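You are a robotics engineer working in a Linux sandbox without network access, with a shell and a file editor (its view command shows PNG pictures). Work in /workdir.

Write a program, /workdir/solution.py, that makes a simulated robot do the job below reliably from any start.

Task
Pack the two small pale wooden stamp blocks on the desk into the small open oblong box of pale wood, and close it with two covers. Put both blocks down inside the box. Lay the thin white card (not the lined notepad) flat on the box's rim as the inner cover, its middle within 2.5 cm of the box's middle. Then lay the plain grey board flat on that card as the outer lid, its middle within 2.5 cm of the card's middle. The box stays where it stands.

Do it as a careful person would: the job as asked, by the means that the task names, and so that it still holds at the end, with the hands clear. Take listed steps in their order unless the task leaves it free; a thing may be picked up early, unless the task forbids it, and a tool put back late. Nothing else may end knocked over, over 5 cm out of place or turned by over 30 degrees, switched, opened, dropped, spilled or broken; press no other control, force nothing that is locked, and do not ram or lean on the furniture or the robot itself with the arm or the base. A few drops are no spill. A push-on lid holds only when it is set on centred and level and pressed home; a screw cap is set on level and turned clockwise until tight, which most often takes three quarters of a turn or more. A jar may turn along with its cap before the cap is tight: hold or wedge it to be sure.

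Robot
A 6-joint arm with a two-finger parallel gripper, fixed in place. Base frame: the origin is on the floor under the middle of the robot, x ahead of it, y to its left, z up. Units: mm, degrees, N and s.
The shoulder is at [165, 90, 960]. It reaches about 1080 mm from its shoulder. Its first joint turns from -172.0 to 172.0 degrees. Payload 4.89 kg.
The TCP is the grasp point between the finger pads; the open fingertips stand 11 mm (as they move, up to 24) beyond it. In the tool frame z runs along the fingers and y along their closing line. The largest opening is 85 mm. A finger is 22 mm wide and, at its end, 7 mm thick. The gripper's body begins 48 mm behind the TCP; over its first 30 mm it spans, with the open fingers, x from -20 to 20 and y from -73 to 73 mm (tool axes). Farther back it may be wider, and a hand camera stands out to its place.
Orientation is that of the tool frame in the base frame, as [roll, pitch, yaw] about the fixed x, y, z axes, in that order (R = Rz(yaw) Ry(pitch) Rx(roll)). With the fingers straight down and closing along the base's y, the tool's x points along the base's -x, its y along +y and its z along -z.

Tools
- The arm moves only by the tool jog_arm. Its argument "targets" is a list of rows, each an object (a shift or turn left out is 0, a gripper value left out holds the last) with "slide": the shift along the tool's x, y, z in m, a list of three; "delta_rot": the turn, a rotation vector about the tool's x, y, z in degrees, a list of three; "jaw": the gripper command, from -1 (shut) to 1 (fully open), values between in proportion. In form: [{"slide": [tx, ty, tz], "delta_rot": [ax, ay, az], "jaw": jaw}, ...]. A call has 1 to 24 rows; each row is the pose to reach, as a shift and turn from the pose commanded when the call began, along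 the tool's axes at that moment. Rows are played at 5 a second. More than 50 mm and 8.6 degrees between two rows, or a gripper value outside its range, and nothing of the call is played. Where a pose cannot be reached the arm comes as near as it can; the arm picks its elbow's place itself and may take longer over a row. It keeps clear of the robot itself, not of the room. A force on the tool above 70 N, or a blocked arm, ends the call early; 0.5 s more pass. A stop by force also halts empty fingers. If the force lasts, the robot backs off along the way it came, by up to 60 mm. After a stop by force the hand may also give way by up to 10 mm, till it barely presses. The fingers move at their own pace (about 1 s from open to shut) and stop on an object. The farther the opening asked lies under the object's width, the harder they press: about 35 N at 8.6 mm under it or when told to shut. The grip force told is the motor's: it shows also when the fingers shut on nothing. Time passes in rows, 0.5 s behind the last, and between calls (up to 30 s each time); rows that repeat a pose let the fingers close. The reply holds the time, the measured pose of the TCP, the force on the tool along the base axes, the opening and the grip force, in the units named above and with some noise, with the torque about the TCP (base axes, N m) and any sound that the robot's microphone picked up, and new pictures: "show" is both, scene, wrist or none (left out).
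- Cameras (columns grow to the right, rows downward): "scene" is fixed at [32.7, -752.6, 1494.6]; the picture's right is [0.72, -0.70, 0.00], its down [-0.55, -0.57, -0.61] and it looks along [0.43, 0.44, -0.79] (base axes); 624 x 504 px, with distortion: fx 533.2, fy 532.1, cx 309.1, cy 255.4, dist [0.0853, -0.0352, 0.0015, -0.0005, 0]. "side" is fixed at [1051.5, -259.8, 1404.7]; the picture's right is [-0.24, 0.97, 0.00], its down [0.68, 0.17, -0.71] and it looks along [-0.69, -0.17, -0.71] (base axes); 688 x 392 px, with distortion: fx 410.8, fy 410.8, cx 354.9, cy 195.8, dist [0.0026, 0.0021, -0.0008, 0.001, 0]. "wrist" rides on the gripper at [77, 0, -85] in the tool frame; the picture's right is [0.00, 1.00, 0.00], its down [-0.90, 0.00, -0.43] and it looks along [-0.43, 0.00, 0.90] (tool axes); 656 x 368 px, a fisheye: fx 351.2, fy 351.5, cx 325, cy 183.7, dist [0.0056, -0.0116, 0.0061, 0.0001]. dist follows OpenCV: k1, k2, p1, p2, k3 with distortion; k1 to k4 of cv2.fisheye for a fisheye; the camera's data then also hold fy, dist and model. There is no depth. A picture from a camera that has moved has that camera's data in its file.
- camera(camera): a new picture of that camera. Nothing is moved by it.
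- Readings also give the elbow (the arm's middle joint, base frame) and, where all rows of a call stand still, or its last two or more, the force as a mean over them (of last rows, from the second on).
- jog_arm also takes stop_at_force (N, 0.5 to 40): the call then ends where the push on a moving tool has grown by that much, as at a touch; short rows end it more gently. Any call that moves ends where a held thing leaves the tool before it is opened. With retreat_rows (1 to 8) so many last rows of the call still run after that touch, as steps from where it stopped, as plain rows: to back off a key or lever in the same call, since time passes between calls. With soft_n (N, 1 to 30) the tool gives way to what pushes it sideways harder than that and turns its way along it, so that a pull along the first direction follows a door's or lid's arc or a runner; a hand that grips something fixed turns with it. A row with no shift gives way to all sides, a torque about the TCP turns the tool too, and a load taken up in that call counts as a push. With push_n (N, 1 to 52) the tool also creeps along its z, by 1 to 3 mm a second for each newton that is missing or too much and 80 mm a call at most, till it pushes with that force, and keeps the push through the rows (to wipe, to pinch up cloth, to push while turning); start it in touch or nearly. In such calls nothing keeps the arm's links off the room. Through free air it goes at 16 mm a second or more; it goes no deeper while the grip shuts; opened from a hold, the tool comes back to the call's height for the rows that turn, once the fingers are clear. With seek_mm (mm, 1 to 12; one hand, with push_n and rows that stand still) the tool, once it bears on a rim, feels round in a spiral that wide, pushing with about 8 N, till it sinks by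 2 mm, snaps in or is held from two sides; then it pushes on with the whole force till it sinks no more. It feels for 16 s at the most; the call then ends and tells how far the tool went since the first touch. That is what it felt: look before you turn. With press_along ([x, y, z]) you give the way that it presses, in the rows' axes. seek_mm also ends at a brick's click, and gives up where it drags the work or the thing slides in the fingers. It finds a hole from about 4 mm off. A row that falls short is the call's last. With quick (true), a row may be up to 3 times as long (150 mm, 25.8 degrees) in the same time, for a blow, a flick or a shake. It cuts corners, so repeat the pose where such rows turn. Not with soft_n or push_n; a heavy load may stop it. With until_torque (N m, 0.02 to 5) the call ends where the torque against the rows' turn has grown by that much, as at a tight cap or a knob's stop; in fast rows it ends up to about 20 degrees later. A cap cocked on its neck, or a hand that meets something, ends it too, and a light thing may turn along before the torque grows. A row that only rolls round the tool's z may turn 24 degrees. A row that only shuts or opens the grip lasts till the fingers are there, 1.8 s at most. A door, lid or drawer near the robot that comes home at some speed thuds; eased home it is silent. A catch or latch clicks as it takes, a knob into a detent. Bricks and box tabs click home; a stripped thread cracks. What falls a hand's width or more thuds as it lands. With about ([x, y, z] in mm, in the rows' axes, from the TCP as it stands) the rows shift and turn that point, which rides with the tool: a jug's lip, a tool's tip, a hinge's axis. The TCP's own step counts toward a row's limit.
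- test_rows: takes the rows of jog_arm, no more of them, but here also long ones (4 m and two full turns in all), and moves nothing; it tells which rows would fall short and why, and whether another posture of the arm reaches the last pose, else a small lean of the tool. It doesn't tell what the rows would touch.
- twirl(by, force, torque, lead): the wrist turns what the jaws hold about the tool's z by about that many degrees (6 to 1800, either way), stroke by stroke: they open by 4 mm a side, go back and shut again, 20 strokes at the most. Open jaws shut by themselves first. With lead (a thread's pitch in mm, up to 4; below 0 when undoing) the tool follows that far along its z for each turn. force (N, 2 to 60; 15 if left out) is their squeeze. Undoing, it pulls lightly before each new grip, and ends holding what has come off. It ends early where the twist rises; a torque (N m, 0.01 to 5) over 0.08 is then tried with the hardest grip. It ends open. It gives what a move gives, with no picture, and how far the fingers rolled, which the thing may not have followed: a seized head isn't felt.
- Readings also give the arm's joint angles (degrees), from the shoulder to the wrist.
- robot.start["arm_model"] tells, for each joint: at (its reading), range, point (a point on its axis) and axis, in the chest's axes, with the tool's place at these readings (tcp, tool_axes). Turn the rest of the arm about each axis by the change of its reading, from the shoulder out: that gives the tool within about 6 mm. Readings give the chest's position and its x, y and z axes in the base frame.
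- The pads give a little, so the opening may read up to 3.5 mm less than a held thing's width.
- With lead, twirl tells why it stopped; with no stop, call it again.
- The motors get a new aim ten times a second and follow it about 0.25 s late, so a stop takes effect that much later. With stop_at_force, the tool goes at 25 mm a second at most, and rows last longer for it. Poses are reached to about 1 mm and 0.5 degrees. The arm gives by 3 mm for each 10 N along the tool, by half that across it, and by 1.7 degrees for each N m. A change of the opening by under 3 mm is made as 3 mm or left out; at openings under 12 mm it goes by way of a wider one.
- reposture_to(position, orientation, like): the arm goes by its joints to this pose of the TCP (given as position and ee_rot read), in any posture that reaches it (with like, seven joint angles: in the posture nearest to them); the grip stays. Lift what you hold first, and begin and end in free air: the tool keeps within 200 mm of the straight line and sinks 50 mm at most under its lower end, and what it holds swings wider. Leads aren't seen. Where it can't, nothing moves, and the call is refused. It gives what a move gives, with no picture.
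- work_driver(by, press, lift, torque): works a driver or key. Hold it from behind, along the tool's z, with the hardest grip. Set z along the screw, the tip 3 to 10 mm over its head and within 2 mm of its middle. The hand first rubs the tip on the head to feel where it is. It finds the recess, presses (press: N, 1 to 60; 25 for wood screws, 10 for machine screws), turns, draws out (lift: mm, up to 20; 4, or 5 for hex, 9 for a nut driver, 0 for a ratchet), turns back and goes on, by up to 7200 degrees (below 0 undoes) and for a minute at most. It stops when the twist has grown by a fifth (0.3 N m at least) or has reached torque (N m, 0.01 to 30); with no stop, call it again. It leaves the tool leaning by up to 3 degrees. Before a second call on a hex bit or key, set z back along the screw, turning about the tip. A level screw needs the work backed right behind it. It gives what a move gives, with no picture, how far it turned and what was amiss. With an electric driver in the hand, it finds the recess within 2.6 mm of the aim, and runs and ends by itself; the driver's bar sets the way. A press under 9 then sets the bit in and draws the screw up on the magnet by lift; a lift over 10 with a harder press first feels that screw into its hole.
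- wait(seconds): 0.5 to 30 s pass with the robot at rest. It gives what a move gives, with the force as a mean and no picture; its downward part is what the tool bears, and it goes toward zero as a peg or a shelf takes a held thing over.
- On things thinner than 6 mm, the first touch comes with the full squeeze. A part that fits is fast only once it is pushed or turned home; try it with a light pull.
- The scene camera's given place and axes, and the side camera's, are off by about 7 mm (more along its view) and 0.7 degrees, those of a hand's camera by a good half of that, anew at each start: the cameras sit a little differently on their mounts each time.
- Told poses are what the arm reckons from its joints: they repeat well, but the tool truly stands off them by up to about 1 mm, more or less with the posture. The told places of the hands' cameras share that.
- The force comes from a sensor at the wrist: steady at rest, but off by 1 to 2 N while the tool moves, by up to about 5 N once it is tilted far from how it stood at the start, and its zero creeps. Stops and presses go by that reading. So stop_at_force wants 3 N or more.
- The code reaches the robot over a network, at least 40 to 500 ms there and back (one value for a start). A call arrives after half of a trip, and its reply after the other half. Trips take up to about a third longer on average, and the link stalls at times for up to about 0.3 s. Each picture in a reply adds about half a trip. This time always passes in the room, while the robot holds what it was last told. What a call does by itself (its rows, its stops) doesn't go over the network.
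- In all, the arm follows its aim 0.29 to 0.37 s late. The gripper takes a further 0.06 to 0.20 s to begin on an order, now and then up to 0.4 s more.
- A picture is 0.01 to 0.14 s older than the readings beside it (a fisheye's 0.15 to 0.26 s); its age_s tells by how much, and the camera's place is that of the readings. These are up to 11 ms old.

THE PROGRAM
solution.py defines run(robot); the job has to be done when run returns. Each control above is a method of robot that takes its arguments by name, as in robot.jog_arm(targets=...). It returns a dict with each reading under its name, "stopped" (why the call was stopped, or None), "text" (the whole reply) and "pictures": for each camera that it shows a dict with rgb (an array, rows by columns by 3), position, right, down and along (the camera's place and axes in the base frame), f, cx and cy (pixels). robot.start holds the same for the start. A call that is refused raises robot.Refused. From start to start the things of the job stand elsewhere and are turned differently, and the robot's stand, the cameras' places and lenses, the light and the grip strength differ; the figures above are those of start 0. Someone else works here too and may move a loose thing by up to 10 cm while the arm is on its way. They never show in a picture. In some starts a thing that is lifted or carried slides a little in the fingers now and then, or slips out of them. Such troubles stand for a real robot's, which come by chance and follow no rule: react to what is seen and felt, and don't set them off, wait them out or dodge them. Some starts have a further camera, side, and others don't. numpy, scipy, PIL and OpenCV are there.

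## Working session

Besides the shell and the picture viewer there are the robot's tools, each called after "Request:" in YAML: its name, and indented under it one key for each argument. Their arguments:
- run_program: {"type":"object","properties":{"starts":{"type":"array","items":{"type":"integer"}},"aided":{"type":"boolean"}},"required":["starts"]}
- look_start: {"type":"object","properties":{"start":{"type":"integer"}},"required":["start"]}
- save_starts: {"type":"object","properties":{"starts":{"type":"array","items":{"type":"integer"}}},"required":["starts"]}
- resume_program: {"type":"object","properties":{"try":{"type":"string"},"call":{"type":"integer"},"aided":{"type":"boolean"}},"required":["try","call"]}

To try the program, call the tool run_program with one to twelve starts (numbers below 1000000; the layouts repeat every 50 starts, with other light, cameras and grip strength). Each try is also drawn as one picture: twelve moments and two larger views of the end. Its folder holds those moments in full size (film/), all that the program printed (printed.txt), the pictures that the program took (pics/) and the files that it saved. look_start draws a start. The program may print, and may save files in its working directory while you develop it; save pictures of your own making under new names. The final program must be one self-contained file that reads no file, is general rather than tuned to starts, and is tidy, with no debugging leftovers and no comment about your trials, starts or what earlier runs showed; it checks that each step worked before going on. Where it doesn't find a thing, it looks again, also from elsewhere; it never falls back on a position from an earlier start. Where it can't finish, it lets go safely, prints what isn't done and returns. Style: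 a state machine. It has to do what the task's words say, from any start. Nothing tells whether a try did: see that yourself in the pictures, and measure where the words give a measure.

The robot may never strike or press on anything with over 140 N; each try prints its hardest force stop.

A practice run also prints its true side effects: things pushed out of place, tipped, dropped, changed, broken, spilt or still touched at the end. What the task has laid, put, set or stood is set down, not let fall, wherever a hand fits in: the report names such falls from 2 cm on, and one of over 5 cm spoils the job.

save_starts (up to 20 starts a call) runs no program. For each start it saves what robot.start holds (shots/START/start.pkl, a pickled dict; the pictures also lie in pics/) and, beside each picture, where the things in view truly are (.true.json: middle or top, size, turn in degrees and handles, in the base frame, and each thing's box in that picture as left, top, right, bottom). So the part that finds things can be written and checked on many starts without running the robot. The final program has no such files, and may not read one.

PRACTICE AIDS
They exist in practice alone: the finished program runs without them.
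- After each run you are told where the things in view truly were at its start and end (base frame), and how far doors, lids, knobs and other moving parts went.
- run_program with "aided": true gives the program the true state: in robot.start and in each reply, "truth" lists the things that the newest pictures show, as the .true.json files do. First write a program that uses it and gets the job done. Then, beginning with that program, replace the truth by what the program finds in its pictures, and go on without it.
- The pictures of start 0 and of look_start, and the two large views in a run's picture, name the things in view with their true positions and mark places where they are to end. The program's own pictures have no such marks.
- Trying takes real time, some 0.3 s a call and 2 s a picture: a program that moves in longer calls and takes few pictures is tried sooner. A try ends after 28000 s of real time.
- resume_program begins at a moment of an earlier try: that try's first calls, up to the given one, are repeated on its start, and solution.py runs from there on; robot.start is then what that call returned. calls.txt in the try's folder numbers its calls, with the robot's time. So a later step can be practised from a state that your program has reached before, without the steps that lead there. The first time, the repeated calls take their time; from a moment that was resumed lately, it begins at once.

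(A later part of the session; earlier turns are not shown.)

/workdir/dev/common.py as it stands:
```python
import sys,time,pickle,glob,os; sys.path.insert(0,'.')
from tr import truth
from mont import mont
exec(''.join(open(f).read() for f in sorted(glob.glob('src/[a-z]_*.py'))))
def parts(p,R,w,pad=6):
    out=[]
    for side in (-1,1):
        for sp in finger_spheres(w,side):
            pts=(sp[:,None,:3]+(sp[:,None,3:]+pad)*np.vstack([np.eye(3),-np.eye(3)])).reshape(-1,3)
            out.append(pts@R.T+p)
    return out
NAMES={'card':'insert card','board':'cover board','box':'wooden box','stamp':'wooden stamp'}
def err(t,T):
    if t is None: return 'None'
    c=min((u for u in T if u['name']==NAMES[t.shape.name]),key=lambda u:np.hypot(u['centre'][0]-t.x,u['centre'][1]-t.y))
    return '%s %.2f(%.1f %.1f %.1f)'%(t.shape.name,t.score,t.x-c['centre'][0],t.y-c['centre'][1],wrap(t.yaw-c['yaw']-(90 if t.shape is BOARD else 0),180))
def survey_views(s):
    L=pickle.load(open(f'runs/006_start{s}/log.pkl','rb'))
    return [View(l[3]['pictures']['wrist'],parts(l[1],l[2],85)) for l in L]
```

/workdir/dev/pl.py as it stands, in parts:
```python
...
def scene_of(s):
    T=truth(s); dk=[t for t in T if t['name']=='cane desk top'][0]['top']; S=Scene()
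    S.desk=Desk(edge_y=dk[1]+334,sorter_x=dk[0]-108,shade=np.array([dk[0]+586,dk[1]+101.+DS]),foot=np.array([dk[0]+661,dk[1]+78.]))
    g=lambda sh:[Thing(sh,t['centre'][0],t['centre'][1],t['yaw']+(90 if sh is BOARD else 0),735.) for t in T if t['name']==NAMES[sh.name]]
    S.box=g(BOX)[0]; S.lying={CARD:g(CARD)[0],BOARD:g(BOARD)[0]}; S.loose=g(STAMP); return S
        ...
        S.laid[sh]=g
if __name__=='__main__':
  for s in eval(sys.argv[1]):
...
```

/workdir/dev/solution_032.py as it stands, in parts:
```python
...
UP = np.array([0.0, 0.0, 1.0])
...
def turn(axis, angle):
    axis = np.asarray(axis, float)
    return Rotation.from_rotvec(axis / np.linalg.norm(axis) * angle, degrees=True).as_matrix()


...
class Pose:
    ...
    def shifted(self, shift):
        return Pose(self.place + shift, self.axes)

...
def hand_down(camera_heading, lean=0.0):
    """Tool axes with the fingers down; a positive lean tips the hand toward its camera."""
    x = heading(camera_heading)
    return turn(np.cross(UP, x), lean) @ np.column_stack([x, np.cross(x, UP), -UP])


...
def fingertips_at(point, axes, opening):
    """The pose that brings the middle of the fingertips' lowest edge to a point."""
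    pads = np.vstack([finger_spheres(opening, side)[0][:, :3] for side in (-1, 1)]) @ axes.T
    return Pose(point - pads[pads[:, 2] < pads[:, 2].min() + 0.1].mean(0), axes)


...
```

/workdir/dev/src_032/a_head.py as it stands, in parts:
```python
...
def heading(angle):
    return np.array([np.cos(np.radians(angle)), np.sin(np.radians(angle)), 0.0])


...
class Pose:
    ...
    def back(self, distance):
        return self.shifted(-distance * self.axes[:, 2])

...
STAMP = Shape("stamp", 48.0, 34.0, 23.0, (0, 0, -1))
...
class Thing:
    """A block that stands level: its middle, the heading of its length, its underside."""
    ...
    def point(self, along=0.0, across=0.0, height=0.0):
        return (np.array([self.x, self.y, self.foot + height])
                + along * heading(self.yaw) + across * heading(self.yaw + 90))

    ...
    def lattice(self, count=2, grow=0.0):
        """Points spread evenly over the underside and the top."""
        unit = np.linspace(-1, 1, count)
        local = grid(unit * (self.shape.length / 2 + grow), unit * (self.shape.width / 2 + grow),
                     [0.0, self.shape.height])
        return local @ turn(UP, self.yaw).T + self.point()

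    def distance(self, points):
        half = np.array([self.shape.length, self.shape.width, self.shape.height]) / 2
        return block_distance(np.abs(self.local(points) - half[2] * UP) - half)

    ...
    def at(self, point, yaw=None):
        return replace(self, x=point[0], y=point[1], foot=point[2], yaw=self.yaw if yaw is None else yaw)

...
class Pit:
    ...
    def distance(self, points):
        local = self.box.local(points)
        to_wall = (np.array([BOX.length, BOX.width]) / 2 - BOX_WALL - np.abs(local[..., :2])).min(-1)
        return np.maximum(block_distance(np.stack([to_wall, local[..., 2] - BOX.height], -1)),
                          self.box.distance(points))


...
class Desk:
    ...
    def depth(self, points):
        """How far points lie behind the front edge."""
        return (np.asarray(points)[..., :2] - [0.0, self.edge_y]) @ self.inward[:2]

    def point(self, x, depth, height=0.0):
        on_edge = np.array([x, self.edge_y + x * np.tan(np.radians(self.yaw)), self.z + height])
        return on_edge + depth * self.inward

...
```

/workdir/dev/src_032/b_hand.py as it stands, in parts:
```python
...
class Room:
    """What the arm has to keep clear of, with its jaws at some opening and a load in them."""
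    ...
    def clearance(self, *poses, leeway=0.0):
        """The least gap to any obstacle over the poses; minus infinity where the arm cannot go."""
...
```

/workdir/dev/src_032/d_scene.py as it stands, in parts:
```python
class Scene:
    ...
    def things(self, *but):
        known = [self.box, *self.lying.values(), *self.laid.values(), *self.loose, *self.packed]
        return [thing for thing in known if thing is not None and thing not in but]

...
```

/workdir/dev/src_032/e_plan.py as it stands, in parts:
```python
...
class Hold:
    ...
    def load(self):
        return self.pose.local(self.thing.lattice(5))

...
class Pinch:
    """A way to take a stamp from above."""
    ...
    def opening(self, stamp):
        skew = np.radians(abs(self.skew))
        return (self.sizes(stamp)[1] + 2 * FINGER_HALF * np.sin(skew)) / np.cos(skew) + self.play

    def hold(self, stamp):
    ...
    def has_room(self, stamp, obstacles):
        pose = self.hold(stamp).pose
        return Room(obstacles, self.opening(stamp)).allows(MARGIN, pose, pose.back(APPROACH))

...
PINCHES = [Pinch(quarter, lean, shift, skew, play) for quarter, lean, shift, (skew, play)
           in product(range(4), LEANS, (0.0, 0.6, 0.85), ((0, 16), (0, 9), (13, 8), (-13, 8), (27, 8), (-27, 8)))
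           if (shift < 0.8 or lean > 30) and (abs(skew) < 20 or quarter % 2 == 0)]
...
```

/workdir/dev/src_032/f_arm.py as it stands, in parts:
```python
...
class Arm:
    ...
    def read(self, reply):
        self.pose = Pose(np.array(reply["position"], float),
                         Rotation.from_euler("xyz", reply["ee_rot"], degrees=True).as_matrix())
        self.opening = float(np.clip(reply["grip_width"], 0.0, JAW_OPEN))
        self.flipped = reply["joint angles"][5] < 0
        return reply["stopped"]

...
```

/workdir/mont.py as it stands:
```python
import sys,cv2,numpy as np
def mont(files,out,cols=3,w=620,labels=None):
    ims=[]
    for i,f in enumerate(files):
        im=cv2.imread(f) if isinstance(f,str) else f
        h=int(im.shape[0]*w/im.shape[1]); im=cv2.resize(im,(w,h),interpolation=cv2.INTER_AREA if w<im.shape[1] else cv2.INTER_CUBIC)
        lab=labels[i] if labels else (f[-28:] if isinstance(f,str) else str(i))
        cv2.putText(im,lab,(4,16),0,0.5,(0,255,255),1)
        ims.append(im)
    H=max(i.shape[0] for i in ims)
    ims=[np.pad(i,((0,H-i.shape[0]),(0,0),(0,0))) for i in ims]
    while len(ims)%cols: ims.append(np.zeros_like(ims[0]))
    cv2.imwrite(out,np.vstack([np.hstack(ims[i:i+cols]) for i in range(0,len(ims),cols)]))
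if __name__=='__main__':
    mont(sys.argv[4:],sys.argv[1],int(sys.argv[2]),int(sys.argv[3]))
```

View /workdir/v/a.png

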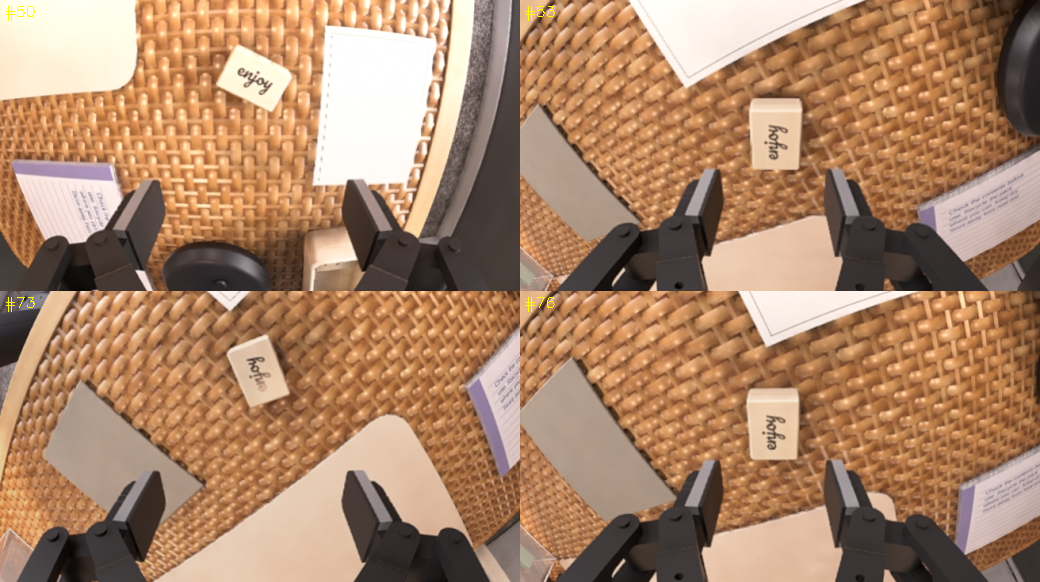

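```bash
cd /workdir && cmp solution.py dev/solution_032.py && echo same
```

```text
same
```

Request:
run_program:
  starts: [202,204,207,208,209,215,225,229,271,272]

```text
start 202: the program ran to its end; ended at 326 s after 128 calls; force stops 0; side effects: none; picture: runs/033_start202/film.png
truly, at the start (base frame, mm): wooden stamp middle [565.0, -605.0, 746.0], turned 39.0 degrees; wooden box middle [731.0, -528.0, 760.0], turned 5.0 degrees; wooden stamp middle [481.0, -652.0, 746.0], turned 0.0 degrees; insert card middle [528.0, -510.0, 735.0], turned 0.0 degrees; cane desk top top [150.0, -745.0, 735.0], turned 0.0 degrees; cover board middle [393.0, -593.0, 737.0], turned 0.0 degrees
truly, at the end (base frame, mm): wooden stamp middle [753.0, -522.0, 751.0], turned -85.0 degrees; wooden box middle [731.0, -528.0, 760.0], turned 5.0 degrees; wooden stamp middle [694.0, -529.0, 751.0], turned -85.0 degrees; insert card middle [732.0, -521.0, 785.0], turned 5.0 degrees; cane desk top top [150.0, -745.0, 735.0], turned 0.0 degrees; cover board middle [732.0, -514.0, 788.0], turned 5.0 degrees; desk lamp shade middle [736.0, -644.0, 923.0], turned to -0.0 degrees (shut 0.0, open 50.0)
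truly, parts that move: desk lamp shade turns from 0 (shut) to 50 (open) degrees: -0 at the start, -0 to -0 on the way, -0 at the end; keyboard delete key slides from 0 (shut) to 2 (open) mm: -0 at the start, -0 to -0 on the way, -0 at the end; acrylic file sorter drawer slides from 0 (shut) to 150 (open) mm: 0 at the start, 0 to 0 on the way, 0 at the end; keyboard zero key slides from 0 (shut) to 2 (open) mm: -0 at the start, -0 to -0 on the way, -0 at the end; keyboard nine key slides from 0 (shut) to 2 (open) mm: -0 at the start, -0 to -0 on the way, -0 at the end; keyboard eight key slides from 0 (shut) to 2 (open) mm: -0 at the start, -0 to -0 on the way, -0 at the end; keyboard seven key slides from 0 (shut) to 2 (open) mm: -0 at the start, -0 to -0 on the way, -0 at the end; desk lamp button slides from 0 (shut) to 2 (open) mm: -0 at the start, -0 to -0 on the way, -0 at the end
Done.

start 204: the program ran to its end; ended at 350 s after 138 calls; force stops 0; side effects: none; picture: runs/033_start204/film.png
truly, at the start (base frame, mm): wooden stamp middle [439.0, -564.0, 746.0], turned 5.0 degrees; wooden box middle [722.0, -527.0, 760.0], turned 5.0 degrees; wooden stamp middle [512.0, -440.0, 746.0], turned -156.0 degrees; insert card middle [318.0, -565.0, 735.0], turned 0.0 degrees; cane desk top top [100.0, -745.0, 735.0], turned 0.0 degrees; cover board middle [109.0, -567.0, 737.0], turned 0.0 degrees
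truly, at the end (base frame, mm): wooden stamp middle [744.0, -524.0, 751.0], turned -85.0 degrees; wooden box middle [722.0, -527.0, 760.0], turned 5.0 degrees; wooden stamp middle [685.0, -529.0, 751.0], turned 94.0 degrees; insert card middle [722.0, -522.0, 785.0], turned 6.0 degrees; cane desk top top [100.0, -745.0, 735.0], turned 0.0 degrees; cover board middle [722.0, -518.0, 788.0], turned 5.0 degrees; desk lamp shade middle [686.0, -644.0, 923.0], turned to -0.0 degrees (shut 0.0, open 50.0)
truly, parts that move: desk lamp shade turns from 0 (shut) to 50 (open) degrees: -0 at the start, -0 to -0 on the way, -0 at the end; desk lamp button slides from 0 (shut) to 2 (open) mm: -0 at the start, -0 to -0 on the way, -0 at the end; keyboard delete key slides from 0 (shut) to 2 (open) mm: -0 at the start, -0 to -0 on the way, -0 at the end; keyboard dash key slides from 0 (shut) to 2 (open) mm: -0 at the start, -0 to -0 on the way, -0 at the end; keyboard zero key slides from 0 (shut) to 2 (open) mm: -0 at the start, -0 to -0 on the way, -0 at the end; keyboard enter key slides from 0 (shut) to 2 (open) mm: -0 at the start, -0 to -0 on the way, -0 at the end; keyboard p key slides from 0 (shut) to 2 (open) mm: -0 at the start, -0 to -0 on the way, -0 at the end; keyboard nine key slides from 0 (shut) to 2 (open) mm: -0 at the start, -0 to -0 on the way, -0 at the end
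Done.

start 207: the program ran to its end; ended at 363 s after 132 calls; force stops 0; side effects: none; picture: runs/033_start207/film.png
truly, at the start (base frame, mm): wooden stamp middle [357.0, -665.0, 746.0], turned 106.0 degrees; wooden box middle [667.0, -577.0, 760.0], turned 5.0 degrees; wooden stamp middle [478.0, -675.0, 746.0], turned 129.0 degrees; insert card middle [468.0, -558.0, 735.0], turned 0.0 degrees; cane desk top top [100.0, -795.0, 735.0], turned 0.0 degrees; cover board middle [172.0, -558.0, 737.0], turned 0.0 degrees; file folder middle [-32.0, -644.0, 987.0], turned -3.0 degrees; file folder middle [-48.0, -649.0, 984.0], turned -3.0 degrees; spiral notebook middle [-64.0, -653.0, 977.0], turned -3.0 degrees; sketchbook middle [-80.0, -659.0, 962.0], turned -3.0 degrees; journal middle [-96.0, -659.0, 962.0], turned -3.0 degrees
truly, at the end (base frame, mm): wooden stamp middle [703.0, -574.0, 751.0], turned 96.0 degrees; wooden box middle [667.0, -577.0, 760.0], turned 5.0 degrees; wooden stamp middle [645.0, -581.0, 751.0], turned 95.0 degrees; insert card middle [666.0, -573.0, 785.0], turned 6.0 degrees; cane desk top top [100.0, -795.0, 735.0], turned 0.0 degrees; cover board middle [665.0, -570.0, 788.0], turned 6.0 degrees; desk lamp shade middle [686.0, -694.0, 923.0], turned to -0.0 degrees (shut 0.0, open 50.0)
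truly, parts that move: desk lamp shade turns from 0 (shut) to 50 (open) degrees: -0 at the start, -0 to -0 on the way, -0 at the end; desk lamp button slides from 0 (shut) to 2 (open) mm: -0 at the start, -0 to -0 on the way, -0 at the end; keyboard delete key slides from 0 (shut) to 2 (open) mm: -0 at the start, -0 to -0 on the way, -0 at the end; keyboard zero key slides from 0 (shut) to 2 (open) mm: -0 at the start, -0 to -0 on the way, -0 at the end; keyboard dash key slides from 0 (shut) to 2 (open) mm: -0 at the start, -0 to -0 on the way, -0 at the end; keyboard nine key slides from 0 (shut) to 2 (open) mm: -0 at the start, -0 to -0 on the way, -0 at the end; keyboard eight key slides from 0 (shut) to 2 (open) mm: -0 at the start, -0 to -0 on the way, -0 at the end; keyboard p key slides from 0 (shut) to 2 (open) mm: -0 at the start, -0 to -0 on the way, -0 at the end
Done.

start 208: the program ran to its end; ended at 356 s after 138 calls; force stops 0; side effects: none; picture: runs/033_start208/film.png
truly, at the start (base frame, mm): wooden stamp middle [569.0, -535.0, 746.0], turned 84.0 degrees; wooden box middle [670.0, -529.0, 760.0], turned 5.0 degrees; wooden stamp middle [423.0, -616.0, 746.0], turned 141.0 degrees; insert card middle [482.0, -455.0, 735.0], turned 0.0 degrees; cane desk top top [50.0, -745.0, 735.0], turned 0.0 degrees; cover board middle [229.0, -499.0, 737.0], turned 0.0 degrees
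truly, at the end (base frame, mm): wooden stamp middle [690.0, -528.0, 751.0], turned 95.0 degrees; wooden box middle [670.0, -529.0, 760.0], turned 5.0 degrees; wooden stamp middle [631.0, -532.0, 751.0], turned 94.0 degrees; insert card middle [671.0, -523.0, 785.0], turned 5.0 degrees; cane desk top top [50.0, -745.0, 735.0], turned 0.0 degrees; cover board middle [672.0, -517.0, 788.0], turned 5.0 degrees; desk lamp shade middle [636.0, -644.0, 923.0], turned to -0.0 degrees (shut 0.0, open 50.0)
truly, parts that move: desk lamp shade turns from 0 (shut) to 50 (open) degrees: -0 at the start, -0 to -0 on the way, -0 at the end; desk lamp button slides from 0 (shut) to 2 (open) mm: -0 at the start, -0 to -0 on the way, -0 at the end; keyboard delete key slides from 0 (shut) to 2 (open) mm: -0 at the start, -0 to -0 on the way, -0 at the end; keyboard dash key slides from 0 (shut) to 2 (open) mm: -0 at the start, -0 to -0 on the way, -0 at the end; keyboard zero key slides from 0 (shut) to 2 (open) mm: -0 at the start, -0 to -0 on the way, -0 at the end; keyboard nine key slides from 0 (shut) to 2 (open) mm: -0 at the start, -0 to -0 on the way, -0 at the end; keyboard p key slides from 0 (shut) to 2 (open) mm: -0 at the start, -0 to -0 on the way, -0 at the end; keyboard enter key slides from 0 (shut) to 2 (open) mm: -0 at the start, -0 to -0 on the way, -0 at the end
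Done.

start 209: the program ran to its end; ended at 376 s after 147 calls; force stops 0; side effects: none; picture: runs/033_start209/film.png
truly, at the start (base frame, mm): wooden stamp middle [326.0, -631.0, 746.0], turned 175.0 degrees; wooden box middle [558.0, -606.0, 760.0], turned 5.0 degrees; wooden stamp middle [312.0, -476.0, 746.0], turned -110.0 degrees; insert card middle [517.0, -464.0, 735.0], turned 0.0 degrees; cane desk top top [100.0, -745.0, 735.0], turned 0.0 degrees; cover board middle [141.0, -524.0, 737.0], turned 0.0 degrees; file folder middle [-32.0, -594.0, 987.0], turned -3.0 degrees; file folder middle [-48.0, -599.0, 984.0], turned -3.0 degrees; spiral notebook middle [-64.0, -603.0, 977.0], turned -3.0 degrees; sketchbook middle [-80.0, -609.0, 962.0], turned -3.0 degrees; journal middle [-96.0, -609.0, 962.0], turned -3.0 degrees; desk lamp shade middle [686.0, -644.0, 923.0], turned to -0.0 degrees (shut 0.0, open 50.0); planner middle [-122.0, -607.0, 959.0], turned -3.0 degrees
truly, at the end (base frame, mm): wooden stamp middle [537.0, -607.0, 751.0], turned -85.0 degrees; wooden box middle [558.0, -606.0, 760.0], turned 5.0 degrees; wooden stamp middle [596.0, -603.0, 751.0], turned 96.0 degrees; insert card middle [557.0, -599.0, 785.0], turned 5.0 degrees; cane desk top top [100.0, -745.0, 735.0], turned 0.0 degrees; cover board middle [557.0, -593.0, 788.0], turned 5.0 degrees; desk lamp shade middle [686.0, -644.0, 923.0], turned to -0.0 degrees (shut 0.0, open 50.0)
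truly, parts that move: desk lamp shade turns from 0 (shut) to 50 (open) degrees: -0 at the start, -0 to -0 on the way, -0 at the end; keyboard delete key slides from 0 (shut) to 2 (open) mm: -0 at the start, -0 to -0 on the way, -0 at the end; keyboard dash key slides from 0 (shut) to 2 (open) mm: -0 at the start, -0 to -0 on the way, -0 at the end; keyboard zero key slides from 0 (shut) to 2 (open) mm: -0 at the start, -0 to -0 on the way, -0 at the end; keyboard nine key slides from 0 (shut) to 2 (open) mm: -0 at the start, -0 to -0 on the way, -0 at the end; keyboard p key slides from 0 (shut) to 2 (open) mm: -0 at the start, -0 to -0 on the way, -0 at the end; keyboard enter key slides from 0 (shut) to 2 (open) mm: -0 at the start, -0 to -0 on the way, -0 at the end; keyboard eight key slides from 0 (shut) to 2 (open) mm: -0 at the start, -0 to -0 on the way, -0 at the end
Done.

start 215: the program ran to its end; ended at 373 s after 133 calls; force stops 0; side effects: none; picture: runs/033_start215/film.png
truly, at the start (base frame, mm): wooden stamp middle [564.0, -612.0, 746.0], turned -174.0 degrees; wooden box middle [699.0, -523.0, 760.0], turned 5.0 degrees; wooden stamp middle [389.0, -603.0, 746.0], turned 132.0 degrees; insert card middle [408.0, -451.0, 735.0], turned 0.0 degrees; cane desk top top [50.0, -745.0, 735.0], turned 0.0 degrees; cover board middle [139.0, -496.0, 737.0], turned 0.0 degrees
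truly, at the end (base frame, mm): wooden stamp middle [717.0, -519.0, 751.0], turned 97.0 degrees; wooden box middle [699.0, -523.0, 760.0], turned 5.0 degrees; wooden stamp middle [661.0, -525.0, 751.0], turned 94.0 degrees; insert card middle [699.0, -516.0, 785.0], turned 5.0 degrees; cane desk top top [50.0, -745.0, 735.0], turned 0.0 degrees; cover board middle [701.0, -511.0, 788.0], turned 5.0 degrees; desk lamp shade middle [636.0, -644.0, 923.0], turned to -0.0 degrees (shut 0.0, open 50.0)
truly, parts that move: desk lamp shade turns from 0 (shut) to 50 (open) degrees: -0 at the start, -0 to -0 on the way, -0 at the end; desk lamp button slides from 0 (shut) to 2 (open) mm: -0 at the start, -0 to -0 on the way, -0 at the end; keyboard delete key slides from 0 (shut) to 2 (open) mm: -0 at the start, -0 to -0 on the way, -0 at the end; keyboard zero key slides from 0 (shut) to 2 (open) mm: -0 at the start, -0 to -0 on the way, -0 at the end; keyboard dash key slides from 0 (shut) to 2 (open) mm: -0 at the start, -0 to -0 on the way, -0 at the end; keyboard nine key slides from 0 (shut) to 2 (open) mm: -0 at the start, -0 to -0 on the way, -0 at the end; keyboard p key slides from 0 (shut) to 2 (open) mm: -0 at the start, -0 to -0 on the way, -0 at the end; keyboard eight key slides from 0 (shut) to 2 (open) mm: -0 at the start, -0 to -0 on the way, -0 at the end
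Done.

start 225: the program ran to its end; ended at 628 s after 216 calls; force stops 0; side effects: none; picture: runs/033_start225/film.png
truly, at the start (base frame, mm): wooden stamp middle [520.0, -574.0, 746.0], turned 67.0 degrees; wooden box middle [658.0, -521.0, 760.0], turned 5.0 degrees; wooden stamp middle [265.0, -462.0, 746.0], turned 117.0 degrees; insert card middle [418.0, -550.0, 735.0], turned 0.0 degrees; cane desk top top [50.0, -745.0, 735.0], turned 0.0 degrees; cover board middle [68.0, -523.0, 737.0], turned 0.0 degrees; file folder middle [-82.0, -594.0, 987.0], turned -3.0 degrees; file folder middle [-98.0, -599.0, 984.0], turned -3.0 degrees; spiral notebook middle [-114.0, -603.0, 977.0], turned -3.0 degrees; sketchbook middle [-130.0, -609.0, 962.0], turned -3.0 degrees; journal middle [-146.0, -609.0, 962.0], turned -3.0 degrees; desk lamp shade middle [636.0, -644.0, 923.0], turned to -0.0 degrees (shut 0.0, open 50.0); planner middle [-172.0, -607.0, 959.0], turned -3.0 degrees
truly, at the end (base frame, mm): wooden stamp middle [614.0, -609.0, 746.0], turned 72.0 degrees; wooden box middle [658.0, -521.0, 760.0], turned 5.0 degrees; wooden stamp middle [618.0, -526.0, 751.0], turned 94.0 degrees; insert card middle [418.0, -550.0, 735.0], turned 0.0 degrees; cane desk top top [50.0, -745.0, 735.0], turned 0.0 degrees; cover board middle [68.0, -523.0, 737.0], turned 0.0 degrees; desk lamp shade middle [636.0, -644.0, 923.0], turned to -0.0 degrees (shut 0.0, open 50.0)
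truly, parts that move: desk lamp shade turns from 0 (shut) to 50 (open) degrees: -0 at the start, -0 to -0 on the way, -0 at the end; desk lamp button slides from 0 (shut) to 2 (open) mm: -0 at the start, -0 to -0 on the way, -0 at the end; keyboard delete key slides from 0 (shut) to 2 (open) mm: -0 at the start, -0 to -0 on the way, -0 at the end; keyboard zero key slides from 0 (shut) to 2 (open) mm: -0 at the start, -0 to -0 on the way, -0 at the end; keyboard dash key slides from 0 (shut) to 2 (open) mm: -0 at the start, -0 to -0 on the way, -0 at the end; keyboard nine key slides from 0 (shut) to 2 (open) mm: -0 at the start, -0 to -0 on the way, -0 at the end; keyboard p key slides from 0 (shut) to 2 (open) mm: -0 at the start, -0 to -0 on the way, -0 at the end; keyboard eight key slides from 0 (shut) to 2 (open) mm: -0 at the start, -0 to -0 on the way, -0 at the end
TAKE_STAMP: the fingers did not close on the stamp
TAKE_STAMP: the hand cannot get at a stamp
TAKE_STAMP: the hand cannot get at a stamp
TAKE_STAMP: the hand cannot get at a stamp
TAKE_STAMP: the hand cannot get at a stamp
TAKE_STAMP: the hand cannot get at a stamp
TAKE_STAMP: the hand cannot get at a stamp
TAKE_STAMP: the hand cannot get at a stamp
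TAKE_STAMP: the hand cannot get at a stamp
TAKE_STAMP: the hand cannot get at a stamp
Not done: second stamp in the box, card on the box, board on the card.

start 229: the program ran to its end; ended at 342 s after 135 calls; force stops 0; side effects: none; picture: runs/033_start229/film.png
truly, at the start (base frame, mm): wooden stamp middle [331.0, -663.0, 746.0], turned 100.0 degrees; wooden box middle [788.0, -557.0, 760.0], turned 5.0 degrees; wooden stamp middle [595.0, -665.0, 746.0], turned 101.0 degrees; insert card middle [294.0, -502.0, 735.0], turned 0.0 degrees; cane desk top top [100.0, -795.0, 735.0], turned 0.0 degrees; cover board middle [147.0, -662.0, 737.0], turned 0.0 degrees; file folder middle [-32.0, -644.0, 987.0], turned -3.0 degrees; file folder middle [-48.0, -649.0, 984.0], turned -3.0 degrees; spiral notebook middle [-64.0, -653.0, 977.0], turned -3.0 degrees; sketchbook middle [-80.0, -659.0, 962.0], turned -3.0 degrees; journal middle [-96.0, -659.0, 962.0], turned -3.0 degrees; planner middle [-122.0, -657.0, 959.0], turned -3.0 degrees; book middle [-146.0, -671.0, 942.0], turned -3.0 degrees; file folder middle [-195.0, -638.0, 987.0], turned -3.0 degrees; book middle [-170.0, -670.0, 944.0], turned -3.0 degrees; padded envelope middle [-210.0, -638.0, 984.0], turned -3.0 degrees
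truly, at the end (base frame, mm): wooden stamp middle [747.0, -561.0, 751.0], turned 94.0 degrees; wooden box middle [787.0, -557.0, 760.0], turned 5.0 degrees; wooden stamp middle [805.0, -556.0, 751.0], turned 94.0 degrees; insert card middle [787.0, -552.0, 785.0], turned 5.0 degrees; cane desk top top [100.0, -795.0, 735.0], turned 0.0 degrees; cover board middle [786.0, -549.0, 788.0], turned 5.0 degrees; desk lamp shade middle [686.0, -694.0, 923.0], turned to -0.0 degrees (shut 0.0, open 50.0)
truly, parts that move: desk lamp shade turns from 0 (shut) to 50 (open) degrees: -0 at the start, -0 to -0 on the way, -0 at the end; desk lamp button slides from 0 (shut) to 2 (open) mm: -0 at the start, -0 to -0 on the way, -0 at the end; keyboard delete key slides from 0 (shut) to 2 (open) mm: -0 at the start, -0 to -0 on the way, -0 at the end; keyboard dash key slides from 0 (shut) to 2 (open) mm: -0 at the start, -0 to -0 on the way, -0 at the end; keyboard zero key slides from 0 (shut) to 2 (open) mm: -0 at the start, -0 to -0 on the way, -0 at the end; keyboard nine key slides from 0 (shut) to 2 (open) mm: -0 at the start, -0 to -0 on the way, -0 at the end; keyboard p key slides from 0 (shut) to 2 (open) mm: -0 at the start, -0 to -0 on the way, -0 at the end; keyboard enter key slides from 0 (shut) to 2 (open) mm: -0 at the start, -0 to -0 on the way, -0 at the end
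Done.

start 271: the program ran to its end; ended at 407 s after 147 calls; force stops 0; side effects: none; picture: runs/033_start271/film.png
truly, at the start (base frame, mm): wooden stamp middle [298.0, -707.0, 746.0], turned -54.0 degrees; wooden box middle [521.0, -643.0, 760.0], turned 5.0 degrees; wooden stamp middle [336.0, -645.0, 746.0], turned -8.0 degrees; insert card middle [457.0, -520.0, 735.0], turned 0.0 degrees; cane desk top top [50.0, -795.0, 735.0], turned 0.0 degrees; cover board middle [52.0, -568.0, 737.0], turned 0.0 degrees
truly, at the end (base frame, mm): wooden stamp middle [560.0, -639.0, 751.0], turned -84.0 degrees; wooden box middle [521.0, -643.0, 760.0], turned 5.0 degrees; wooden stamp middle [502.0, -644.0, 751.0], turned 95.0 degrees; insert card middle [520.0, -636.0, 785.0], turned 5.0 degrees; cane desk top top [50.0, -795.0, 735.0], turned 0.0 degrees; cover board middle [519.0, -631.0, 788.0], turned 4.0 degrees; desk lamp shade middle [636.0, -694.0, 923.0], turned to -0.0 degrees (shut 0.0, open 50.0)
truly, parts that move: desk lamp shade turns from 0 (shut) to 50 (open) degrees: -0 at the start, -0 to -0 on the way, -0 at the end; desk lamp button slides from 0 (shut) to 2 (open) mm: -0 at the start, -0 to -0 on the way, -0 at the end; keyboard delete key slides from 0 (shut) to 2 (open) mm: -0 at the start, -0 to -0 on the way, -0 at the end; keyboard zero key slides from 0 (shut) to 2 (open) mm: -0 at the start, -0 to -0 on the way, -0 at the end; keyboard dash key slides from 0 (shut) to 2 (open) mm: -0 at the start, -0 to -0 on the way, -0 at the end; keyboard enter key slides from 0 (shut) to 2 (open) mm: -0 at the start, -0 to -0 on the way, -0 at the end; keyboard p key slides from 0 (shut) to 2 (open) mm: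 -0 at the start, -0 to -0 on the way, -0 at the end; keyboard nine key slides from 0 (shut) to 2 (open) mm: -0 at the start, -0 to -0 on the way, -0 at the end
Done.

start 272: the program ran to its end; ended at 471 s after 173 calls; force stops 0; side effects: none; picture: runs/033_start272/film.png
truly, at the start (base frame, mm): wooden stamp middle [557.0, -811.0, 746.0], turned -125.0 degrees; wooden box middle [561.0, -571.0, 760.0], turned 5.0 degrees; wooden stamp middle [413.0, -430.0, 746.0], turned 52.0 degrees; insert card middle [523.0, -428.0, 735.0], turned 0.0 degrees; cane desk top top [100.0, -695.0, 735.0], turned 0.0 degrees; cover board middle [162.0, -490.0, 737.0], turned 0.0 degrees; file folder middle [-32.0, -544.0, 987.0], turned -3.0 degrees; file folder middle [-48.0, -549.0, 984.0], turned -3.0 degrees; spiral notebook middle [-64.0, -553.0, 977.0], turned -3.0 degrees; sketchbook middle [-80.0, -559.0, 962.0], turned -3.0 degrees; journal middle [-96.0, -559.0, 962.0], turned -3.0 degrees; planner middle [-122.0, -557.0, 959.0], turned -3.0 degrees; book middle [-146.0, -571.0, 942.0], turned -3.0 degrees
truly, at the end (base frame, mm): wooden stamp middle [541.0, -568.0, 751.0], turned 95.0 degrees; wooden box middle [561.0, -570.0, 760.0], turned 5.0 degrees; wooden stamp middle [599.0, -564.0, 751.0], turned -84.0 degrees; insert card middle [560.0, -567.0, 785.0], turned 5.0 degrees; cane desk top top [100.0, -695.0, 735.0], turned 0.0 degrees; cover board middle [560.0, -561.0, 788.0], turned 5.0 degrees; desk lamp shade middle [686.0, -594.0, 923.0], turned to -0.0 degrees (shut 0.0, open 50.0)
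truly, parts that move: desk lamp shade turns from 0 (shut) to 50 (open) degrees: -0 at the start, -0 to -0 on the way, -0 at the end; desk lamp button slides from 0 (shut) to 2 (open) mm: -0 at the start, -0 to -0 on the way, -0 at the end; keyboard delete key slides from 0 (shut) to 2 (open) mm: -0 at the start, -0 to -0 on the way, -0 at the end; keyboard zero key slides from 0 (shut) to 2 (open) mm: -0 at the start, -0 to -0 on the way, -0 at the end; keyboard nine key slides from 0 (shut) to 2 (open) mm: -0 at the start, -0 to -0 on the way, -0 at the end; keyboard dash key slides from 0 (shut) to 2 (open) mm: -0 at the start, -0 to -0 on the way, -0 at the end; keyboard eight key slides from 0 (shut) to 2 (open) mm: -0 at the start, -0 to -0 on the way, -0 at the end; keyboard p key slides from 0 (shut) to 2 (open) mm: -0 at the start, -0 to -0 on the way, -0 at the end
TAKE_COVER: it found no way there; nothing moved
Done.
```

```bash
cd /workdir && export OMP_NUM_THREADS=1
python3 - <<'E'
import sys,glob,cv2; sys.path.insert(0,'.')
from mont import mont
calls=[int(l.split()[0]) for l in open('runs/033_start225/calls.txt') if 'camera' in l]
F=sorted(f for f in glob.glob('runs/033_start225/pics/*_wrist.png') if '000_' not in f)
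print(calls[:26])
pick=[(calls[i],F[i]) for i in (14,21)]
mont([cv2.imread(f) for c,f in pick],'v/a.png',2,520,['#%d'%c for c,f in pick])
E
cat > /tmp/u11.py <<'E'
exec(open('/workdir/dev/pl.py').read().split('if __na'+'me__')[0])
S=scene_of(25); d=S.desk; st=Thing(STAMP,614.,-609.,72.,735.); S.loose=[st]
obs=[d,*S.things(st)]; rows=[]
for q,lean,shift,(skew,play) in product(range(4),range(-78,79,4),(0,.6,.85),((0,9),(13,8),(-13,8),(27,8),(-27,8))):
    P=Pinch(q,lean,shift,skew,play); p=P.hold(st).pose; R=Room(obs,P.opening(st))
    c=R.clearance(p)
    if c>-8: rows.append((round(float(min(c,R.clearance(p.back(30),p.back(65)))),1),round(float(c),1),q,lean,shift,skew))
print(len(rows),*sorted(rows)[::-1][:12],sep='\n')
E
python3 /tmp/u11.py
```

```text
[4, 6, 8, 10, 17, 19, 21, 23, 25, 28, 34, 40, 48, 50, 53, 61, 63, 65, 67, 69, 71, 73, 77, 79, 81, 83]
44
(0.6, 0.6, 1, 50, 0.6, 13)
(-0.8, -0.8, 1, 50, 0.85, 13)
(-1.0, -1.0, 1, 46, 0.85, 13)
(-1.3, -1.3, 1, 46, 0.85, 0)
(-1.4, -1.4, 1, 50, 0.85, 0)
(-1.5, -1.5, 1, 50, 0.85, 27)
(-1.8, -0.1, 0, 46, 0.6, 13)
(-2.5, -2.5, 1, 46, 0.6, 0)
(-2.8, -2.8, 1, 50, 0.6, 27)
(-3.1, -2.5, 2, 54, 0.85, -27)
(-3.1, -2.5, 2, 54, 0.6, -27)
(-3.6, -3.6, 1, 54, 0.85, 27)
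```

View /workdir/v/a.png

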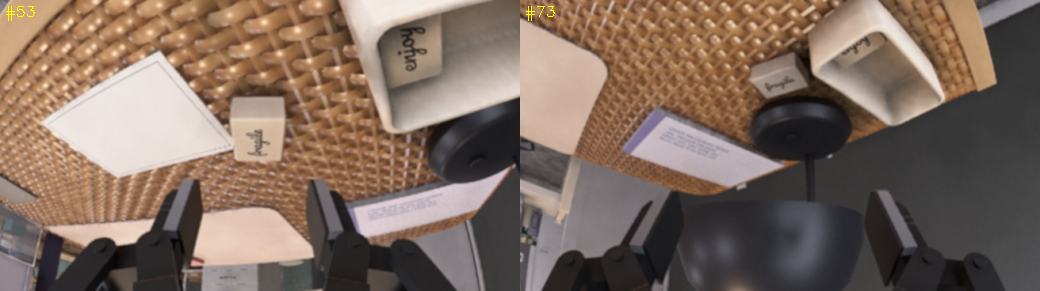

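```bash
cd /workdir && export OMP_NUM_THREADS=1 && echo "logs: $(ls runs/*/log.txt | wc -l)"; grep -h '\*\* MOVED' runs/0[12]*/log.txt runs/03*/log.txt | python3 -c "
import sys,re,numpy as np
from collections import defaultdict
D=defaultdict(list)
for l in sys.stdin:
    m=re.match(r'\*\* MOVED (.*?) \((\[.*?\]), (.*?),.*from \((\[.*?\]), (.*?),.*\) (\w+) #',l)
    if m: D[m[1],m[6]].append('%.0f'%np.linalg.norm(np.subtract(eval(m[2]),eval(m[4]))))
for k,v in D.items(): print(k,*v)
"; cat > /tmp/u12.py <<'E'
exec(open('/workdir/dev/pl.py').read().split('if __na'+'me__')[0])
from multiprocessing import Pool
def fits(S,n,t):
    d=S.desk; P=n.lattice(9)
    if d.depth(P).min()<0 or P[:,0].min()<d.sorter_x+20 or P[:,0].max()>d.sorter_x+108+720: return False
    if np.linalg.norm(P[:,:2]-d.foot,axis=1).min()<75: return False
    return all(min(o.distance(P).min(),n.distance(o.lattice(9)).min())>5 for o in S.things(t))
def job(s):
    r=np.random.default_rng(s); S=scene_of(s); out=[]; n=0
    for t in S.loose:
        for k in range(16):
            m=t.at(t.point()+r.uniform(50,100)*heading(r.uniform(0,360)),t.yaw+r.uniform(-10,10))
            if not fits(S,m,t): continue
            n+=1; obs=[S.desk,*S.things(t)]
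            if not any(P.has_room(m,obs) for P in PINCHES): out.append((s,S.loose.index(t),m.x,m.y,m.yaw))
    return n,out
if __name__=='__main__':
    with Pool(2) as P: R=P.map(job,range(50))
    bad=[b for n,o in R for b in o]; print(len(bad),'of',sum(n for n,o in R)); pickle.dump(bad,open('dev/wedged.pkl','wb'))
    print(*['%d:%s'%(b[0],(np.array(b[2:4])-scene_of(b[0]).desk.shade).round().astype(int).tolist()) for b in bad])
E
time python3 /tmp/u12.py
```

```text
logs: 136
('wooden stamp', 'side') 60 56
('wooden stamp', 'down') 57 18 58
('wooden stamp', 'take_stamp') 61 58 22 63 33 60 14 22 63 58 66 64 22 59 32 58 21 69 30 77 54 58 22 55 58 58 16 62 10 64 27 59 31 76 62 66 58 34 79
('wooden stamp', 'map_desk') 71 52 59
('insert card', 'slide_cover') 91
('wooden stamp', 'put_stamp') 69
('insert card', 'lay_cover') 33 9
('insert card', 'take_cover') 94 90
18 of 1027
3:[2, 77] 8:[-6, 44] 15:[-5, 43] 20:[-52, 38] 20:[-54, 44] 37:[5, 56] 38:[-28, 67] 38:[-39, 52] 39:[-64, 58] 44:[-50, -255] 44:[-41, -275] 44:[-113, -281] 44:[-154, -290] 44:[-188, -311] 44:[-81, -261] 44:[-54, -282] 44:[-50, -293] 47:[-21, -7]
real	0m16.907s
user	0m32.883s
sys	0m0.058s
```

```bash
cd /workdir && export OMP_NUM_THREADS=1 && cat > /tmp/u13.py <<'E'
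exec(open('/workdir/dev/pl.py').read().split('if __na'+'me__')[0])
from multiprocessing import Pool
def job(b):
    S=scene_of(b[0]); st=Thing(STAMP,*b[2:],735.); S.loose[b[1]]=st; obs=[S.desk,*S.things(st)]; rows=[]
    for q,lean,shift,(skew,play) in product(range(4),[*range(-80,-34,5),35,39,43,46,49,52,55,58],(0,.6,.85,1.1),((0,9),(13,8),(-13,8),(27,8),(-27,8))):
        if abs(skew)>20 and q%2: continue
        P=Pinch(q,lean,shift*np.sign(lean),skew,play); p=P.hold(st).pose; R=Room(obs,P.opening(st)); c=R.clearance(p)
        if c>-6: rows.append((round(float(min(c,R.clearance(p.back(30),p.back(65)))),1),q,lean,shift,skew))
    rows.sort(reverse=True)
    return b[0],(st.xy-S.desk.shade).round().astype(int).tolist(),[r for r in rows if r[3]<1 and r[2]<0][:1],[r for r in rows if r[3]<1 and r[2]>0][:1],[r for r in rows if r[3]>1][:1]
if __name__=='__main__':
    B=[(25,0,614.,-609.,72.)]+pickle.load(open('dev/wedged.pkl','rb'))
    with Pool(2) as P:
        for r in P.map(job,B): print(*r)
E
time python3 /tmp/u13.py
```

```text
25 [-22, 35] [(-5.8, 3, -65, 0.85, 13)] [(0.6, 1, 49, 0.6, 13)] [(-0.3, 1, 49, 1.1, 0)]
3 [2, 77] [] [] []
8 [-6, 44] [] [(-5.9, 0, 43, 0, 0)] []
15 [-5, 43] [] [(2.4, 0, 52, 0.85, -13)] [(4.0, 0, 49, 1.1, -27)]
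20 [-52, 38] [(2.4, 2, -65, 0.85, 27)] [(1.2, 0, 43, 0.6, 27)] [(-0.2, 2, -65, 1.1, 27)]
20 [-54, 44] [(3.6, 2, -65, 0.6, 27)] [(2.5, 0, 49, 0.6, 27)] [(-0.9, 2, -65, 1.1, 13)]
37 [5, 56] [] [(-1.2, 2, 52, 0.85, -27)] [(1.4, 2, 52, 1.1, -27)]
38 [-28, 67] [] [(-3.8, 0, 35, 0, 13)] [(-9.1, 2, 55, 1.1, -27)]
38 [-39, 52] [(-1.9, 3, -60, 0.85, 13)] [(0.5, 1, 43, 0.85, 0)] [(0.7, 1, 39, 1.1, 0)]
39 [-64, 58] [(-5.5, 1, -50, 0.85, 0)] [(-2.8, 2, 35, 0, 0)] [(-5.3, 1, -60, 1.1, 0)]
44 [-50, -255] [] [] []
44 [-41, -275] [] [] []
44 [-113, -281] [] [] []
44 [-154, -290] [] [] [(2.4, 0, 52, 1.1, 27)]
44 [-188, -311] [] [] []
44 [-81, -261] [] [] []
44 [-54, -282] [] [] []
44 [-50, -293] [] [] []
47 [-21, -7] [(-4.1, 1, -70, 0.85, 13)] [(1.2, 3, 52, 0.85, 13)] [(3.4, 3, 49, 1.1, 13)]
real	0m4.608s
user	0m8.503s
sys	0m0.071s
```

```bash
cd /workdir && export OMP_NUM_THREADS=1 && cat > /tmp/u14.py <<'E'
exec(open('/workdir/dev/pl.py').read().split('if __na'+'me__')[0])
from multiprocessing import Pool
EXTRA=[Pinch(q,lean,-shift,skew,play) for q,lean,shift,(skew,play) in product(range(4),(-55,-60,-65,-70),(.6,.85),((0,9),(13,8),(-13,8),(27,8),(-27,8))) if abs(skew)<20 or q%2==0]
def job(b):
    global LAMP_BERTH
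    S=scene_of(b[0]); st=Thing(STAMP,*b[2:],735.); S.loose[b[1]]=st; obs=[S.desk,*S.things(st)]; out=[]
    for LAMP_BERTH in (7.,3.5,0.,-3.):
        out.append('%d/%d'%(sum(P.has_room(st,obs) for P in PINCHES),sum(P.has_room(st,obs) for P in EXTRA)))
    return b[0],(st.xy-S.desk.shade).round().astype(int).tolist(),'to box %.0f'%S.box.distance(st.lattice(9)).min(),*out
if __name__=='__main__':
    B=[(25,0,614.,-609.,72.)]+[b for b in pickle.load(open('dev/wedged.pkl','rb')) if b[0]!=44]
    with Pool(2) as P:
        for r in P.map(job,B): print(*r)
E
time python3 /tmp/u14.py
```

```text
25 [-22, 35] to box 20 0/0 0/0 0/0 0/0
3 [2, 77] to box 6 0/0 0/0 0/0 0/0
8 [-6, 44] to box 5 0/0 0/0 0/0 0/0
15 [-5, 43] to box 17 0/0 1/0 3/0 7/0
20 [-52, 38] to box 28 0/0 0/0 2/0 4/0
20 [-54, 44] to box 23 0/2 0/2 0/2 0/2
37 [5, 56] to box 9 0/0 0/0 0/0 2/0
38 [-28, 67] to box 10 0/0 0/0 0/0 0/0
38 [-39, 52] to box 24 0/0 0/0 1/0 2/1
39 [-64, 58] to box 12 0/0 0/0 0/0 0/0
47 [-21, -7] to box 74 0/0 3/0 9/0 20/0
real	0m12.512s
user	0m21.654s
sys	0m0.065s
```

```bash
cd /workdir && export OMP_NUM_THREADS=1
cat > /tmp/u15.py <<'E'
exec(open('/workdir/dev/pl.py').read().split('if __na'+'me__')[0])
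from multiprocessing import Pool
def job(b):
    S=scene_of(b[0]); st=Thing(STAMP,*b[2:],735.); S.loose[b[1]]=st; obs=[S.desk,*S.things(st)]; R=Room(obs,0.); out=[]
    for rolls in ((0,),(30,-30),(60,-60,90,-90)):
        rows=[]
        for aim,lean,roll,(a,c) in product(range(0,360,15),(30,40,46,52,58,64,70,-40,-55,-65,-72),rolls,((0,0),(13,7),(13,-7),(-13,7),(-13,-7))):
            p=fingertips_at(st.point(a,c,23),hand_down(aim,lean)@turn(UP,roll),0.); g=R.clearance(p)
            if g>-5: rows.append((round(float(min(g,R.clearance(p.shifted(6*UP)))),1),aim,lean,roll,a,c))
        out.append((sum(r[0]>3 for r in rows),max(rows,default=None)))
    return b[0],(st.xy-S.desk.shade).round().astype(int).tolist(),*out
if __name__=='__main__':
    B=[(25,0,614.,-609.,72.)]+pickle.load(open('dev/wedged.pkl','rb'))
    with Pool(2) as P:
        for r in P.map(job,B): print(*r)
E
time python3 /tmp/u15.py
```

```text
25 [-22, 35] (0, (2.8, 15, -72, 0, -13, 7)) (23, (15.7, 15, -72, -30, 13, 7)) (333, (11.3, 225, 70, 60, 13, 7))
3 [2, 77] (2, (3.8, 75, 40, 0, -13, -7)) (7, (8.6, 30, -72, -30, 13, 7)) (115, (14.5, 180, 64, 60, 13, 7))
8 [-6, 44] (0, (-0.4, 165, 58, 0, 13, 7)) (3, (5.9, 0, -65, -30, 13, 7)) (181, (11.3, 225, 70, 60, 0, 0))
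15 [-5, 43] (3, (3.1, 150, 58, 0, 13, -7)) (23, (14.2, 150, 58, -30, 13, -7)) (326, (11.3, 225, 70, 60, 13, 7))
20 [-52, 38] (66, (23.0, 0, -65, 0, 13, 7)) (181, (23.0, 30, -65, -30, 13, 7)) (425, (20.6, 210, 64, 60, 13, 7))
20 [-54, 44] (80, (23.0, 15, -65, 0, 13, 7)) (197, (23.0, 30, -65, -30, 13, 7)) (433, (22.4, 180, 58, 60, 13, 7))
37 [5, 56] (16, (9.1, 105, 52, 0, -13, 7)) (72, (14.2, 135, 58, -30, 0, 0)) (363, (12.3, 90, 64, 90, -13, 7))
38 [-28, 67] (5, (4.6, 120, 46, 0, -13, 7)) (54, (17.3, 15, -65, -30, -13, 7)) (266, (13.7, 165, 58, 60, 0, 0))
38 [-39, 52] (17, (8.9, 30, -72, 0, -13, 7)) (118, (17.7, 15, -65, -30, 0, 0)) (365, (14.0, 195, 64, 60, 13, 7))
39 [-64, 58] (66, (15.9, 30, -65, 0, 13, -7)) (195, (23.0, 45, -65, -30, 13, -7)) (429, (23.0, 180, 58, 60, 13, -7))
44 [-50, -255] (0, None) (0, None) (0, None)
44 [-41, -275] (0, None) (0, None) (0, None)
44 [-113, -281] (0, None) (0, None) (0, None)
44 [-154, -290] (3, (17.9, 120, 52, 0, 13, 7)) (8, (23.0, 300, -55, 30, 13, 7)) (0, None)
44 [-188, -311] (1, (3.1, 120, 58, 0, 13, 7)) (2, (13.4, 120, 58, -30, 13, 7)) (0, None)
44 [-81, -261] (0, None) (0, None) (0, None)
44 [-54, -282] (0, None) (0, None) (0, None)
44 [-50, -293] (0, None) (0, None) (0, None)
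47 [-21, -7] (2, (7.0, 30, -72, 0, 13, -7)) (5, (10.4, 15, -72, 30, 13, -7)) (275, (11.3, 210, 70, 60, 13, -7))
real	0m35.687s
user	1m9.344s
sys	0m0.082s
```

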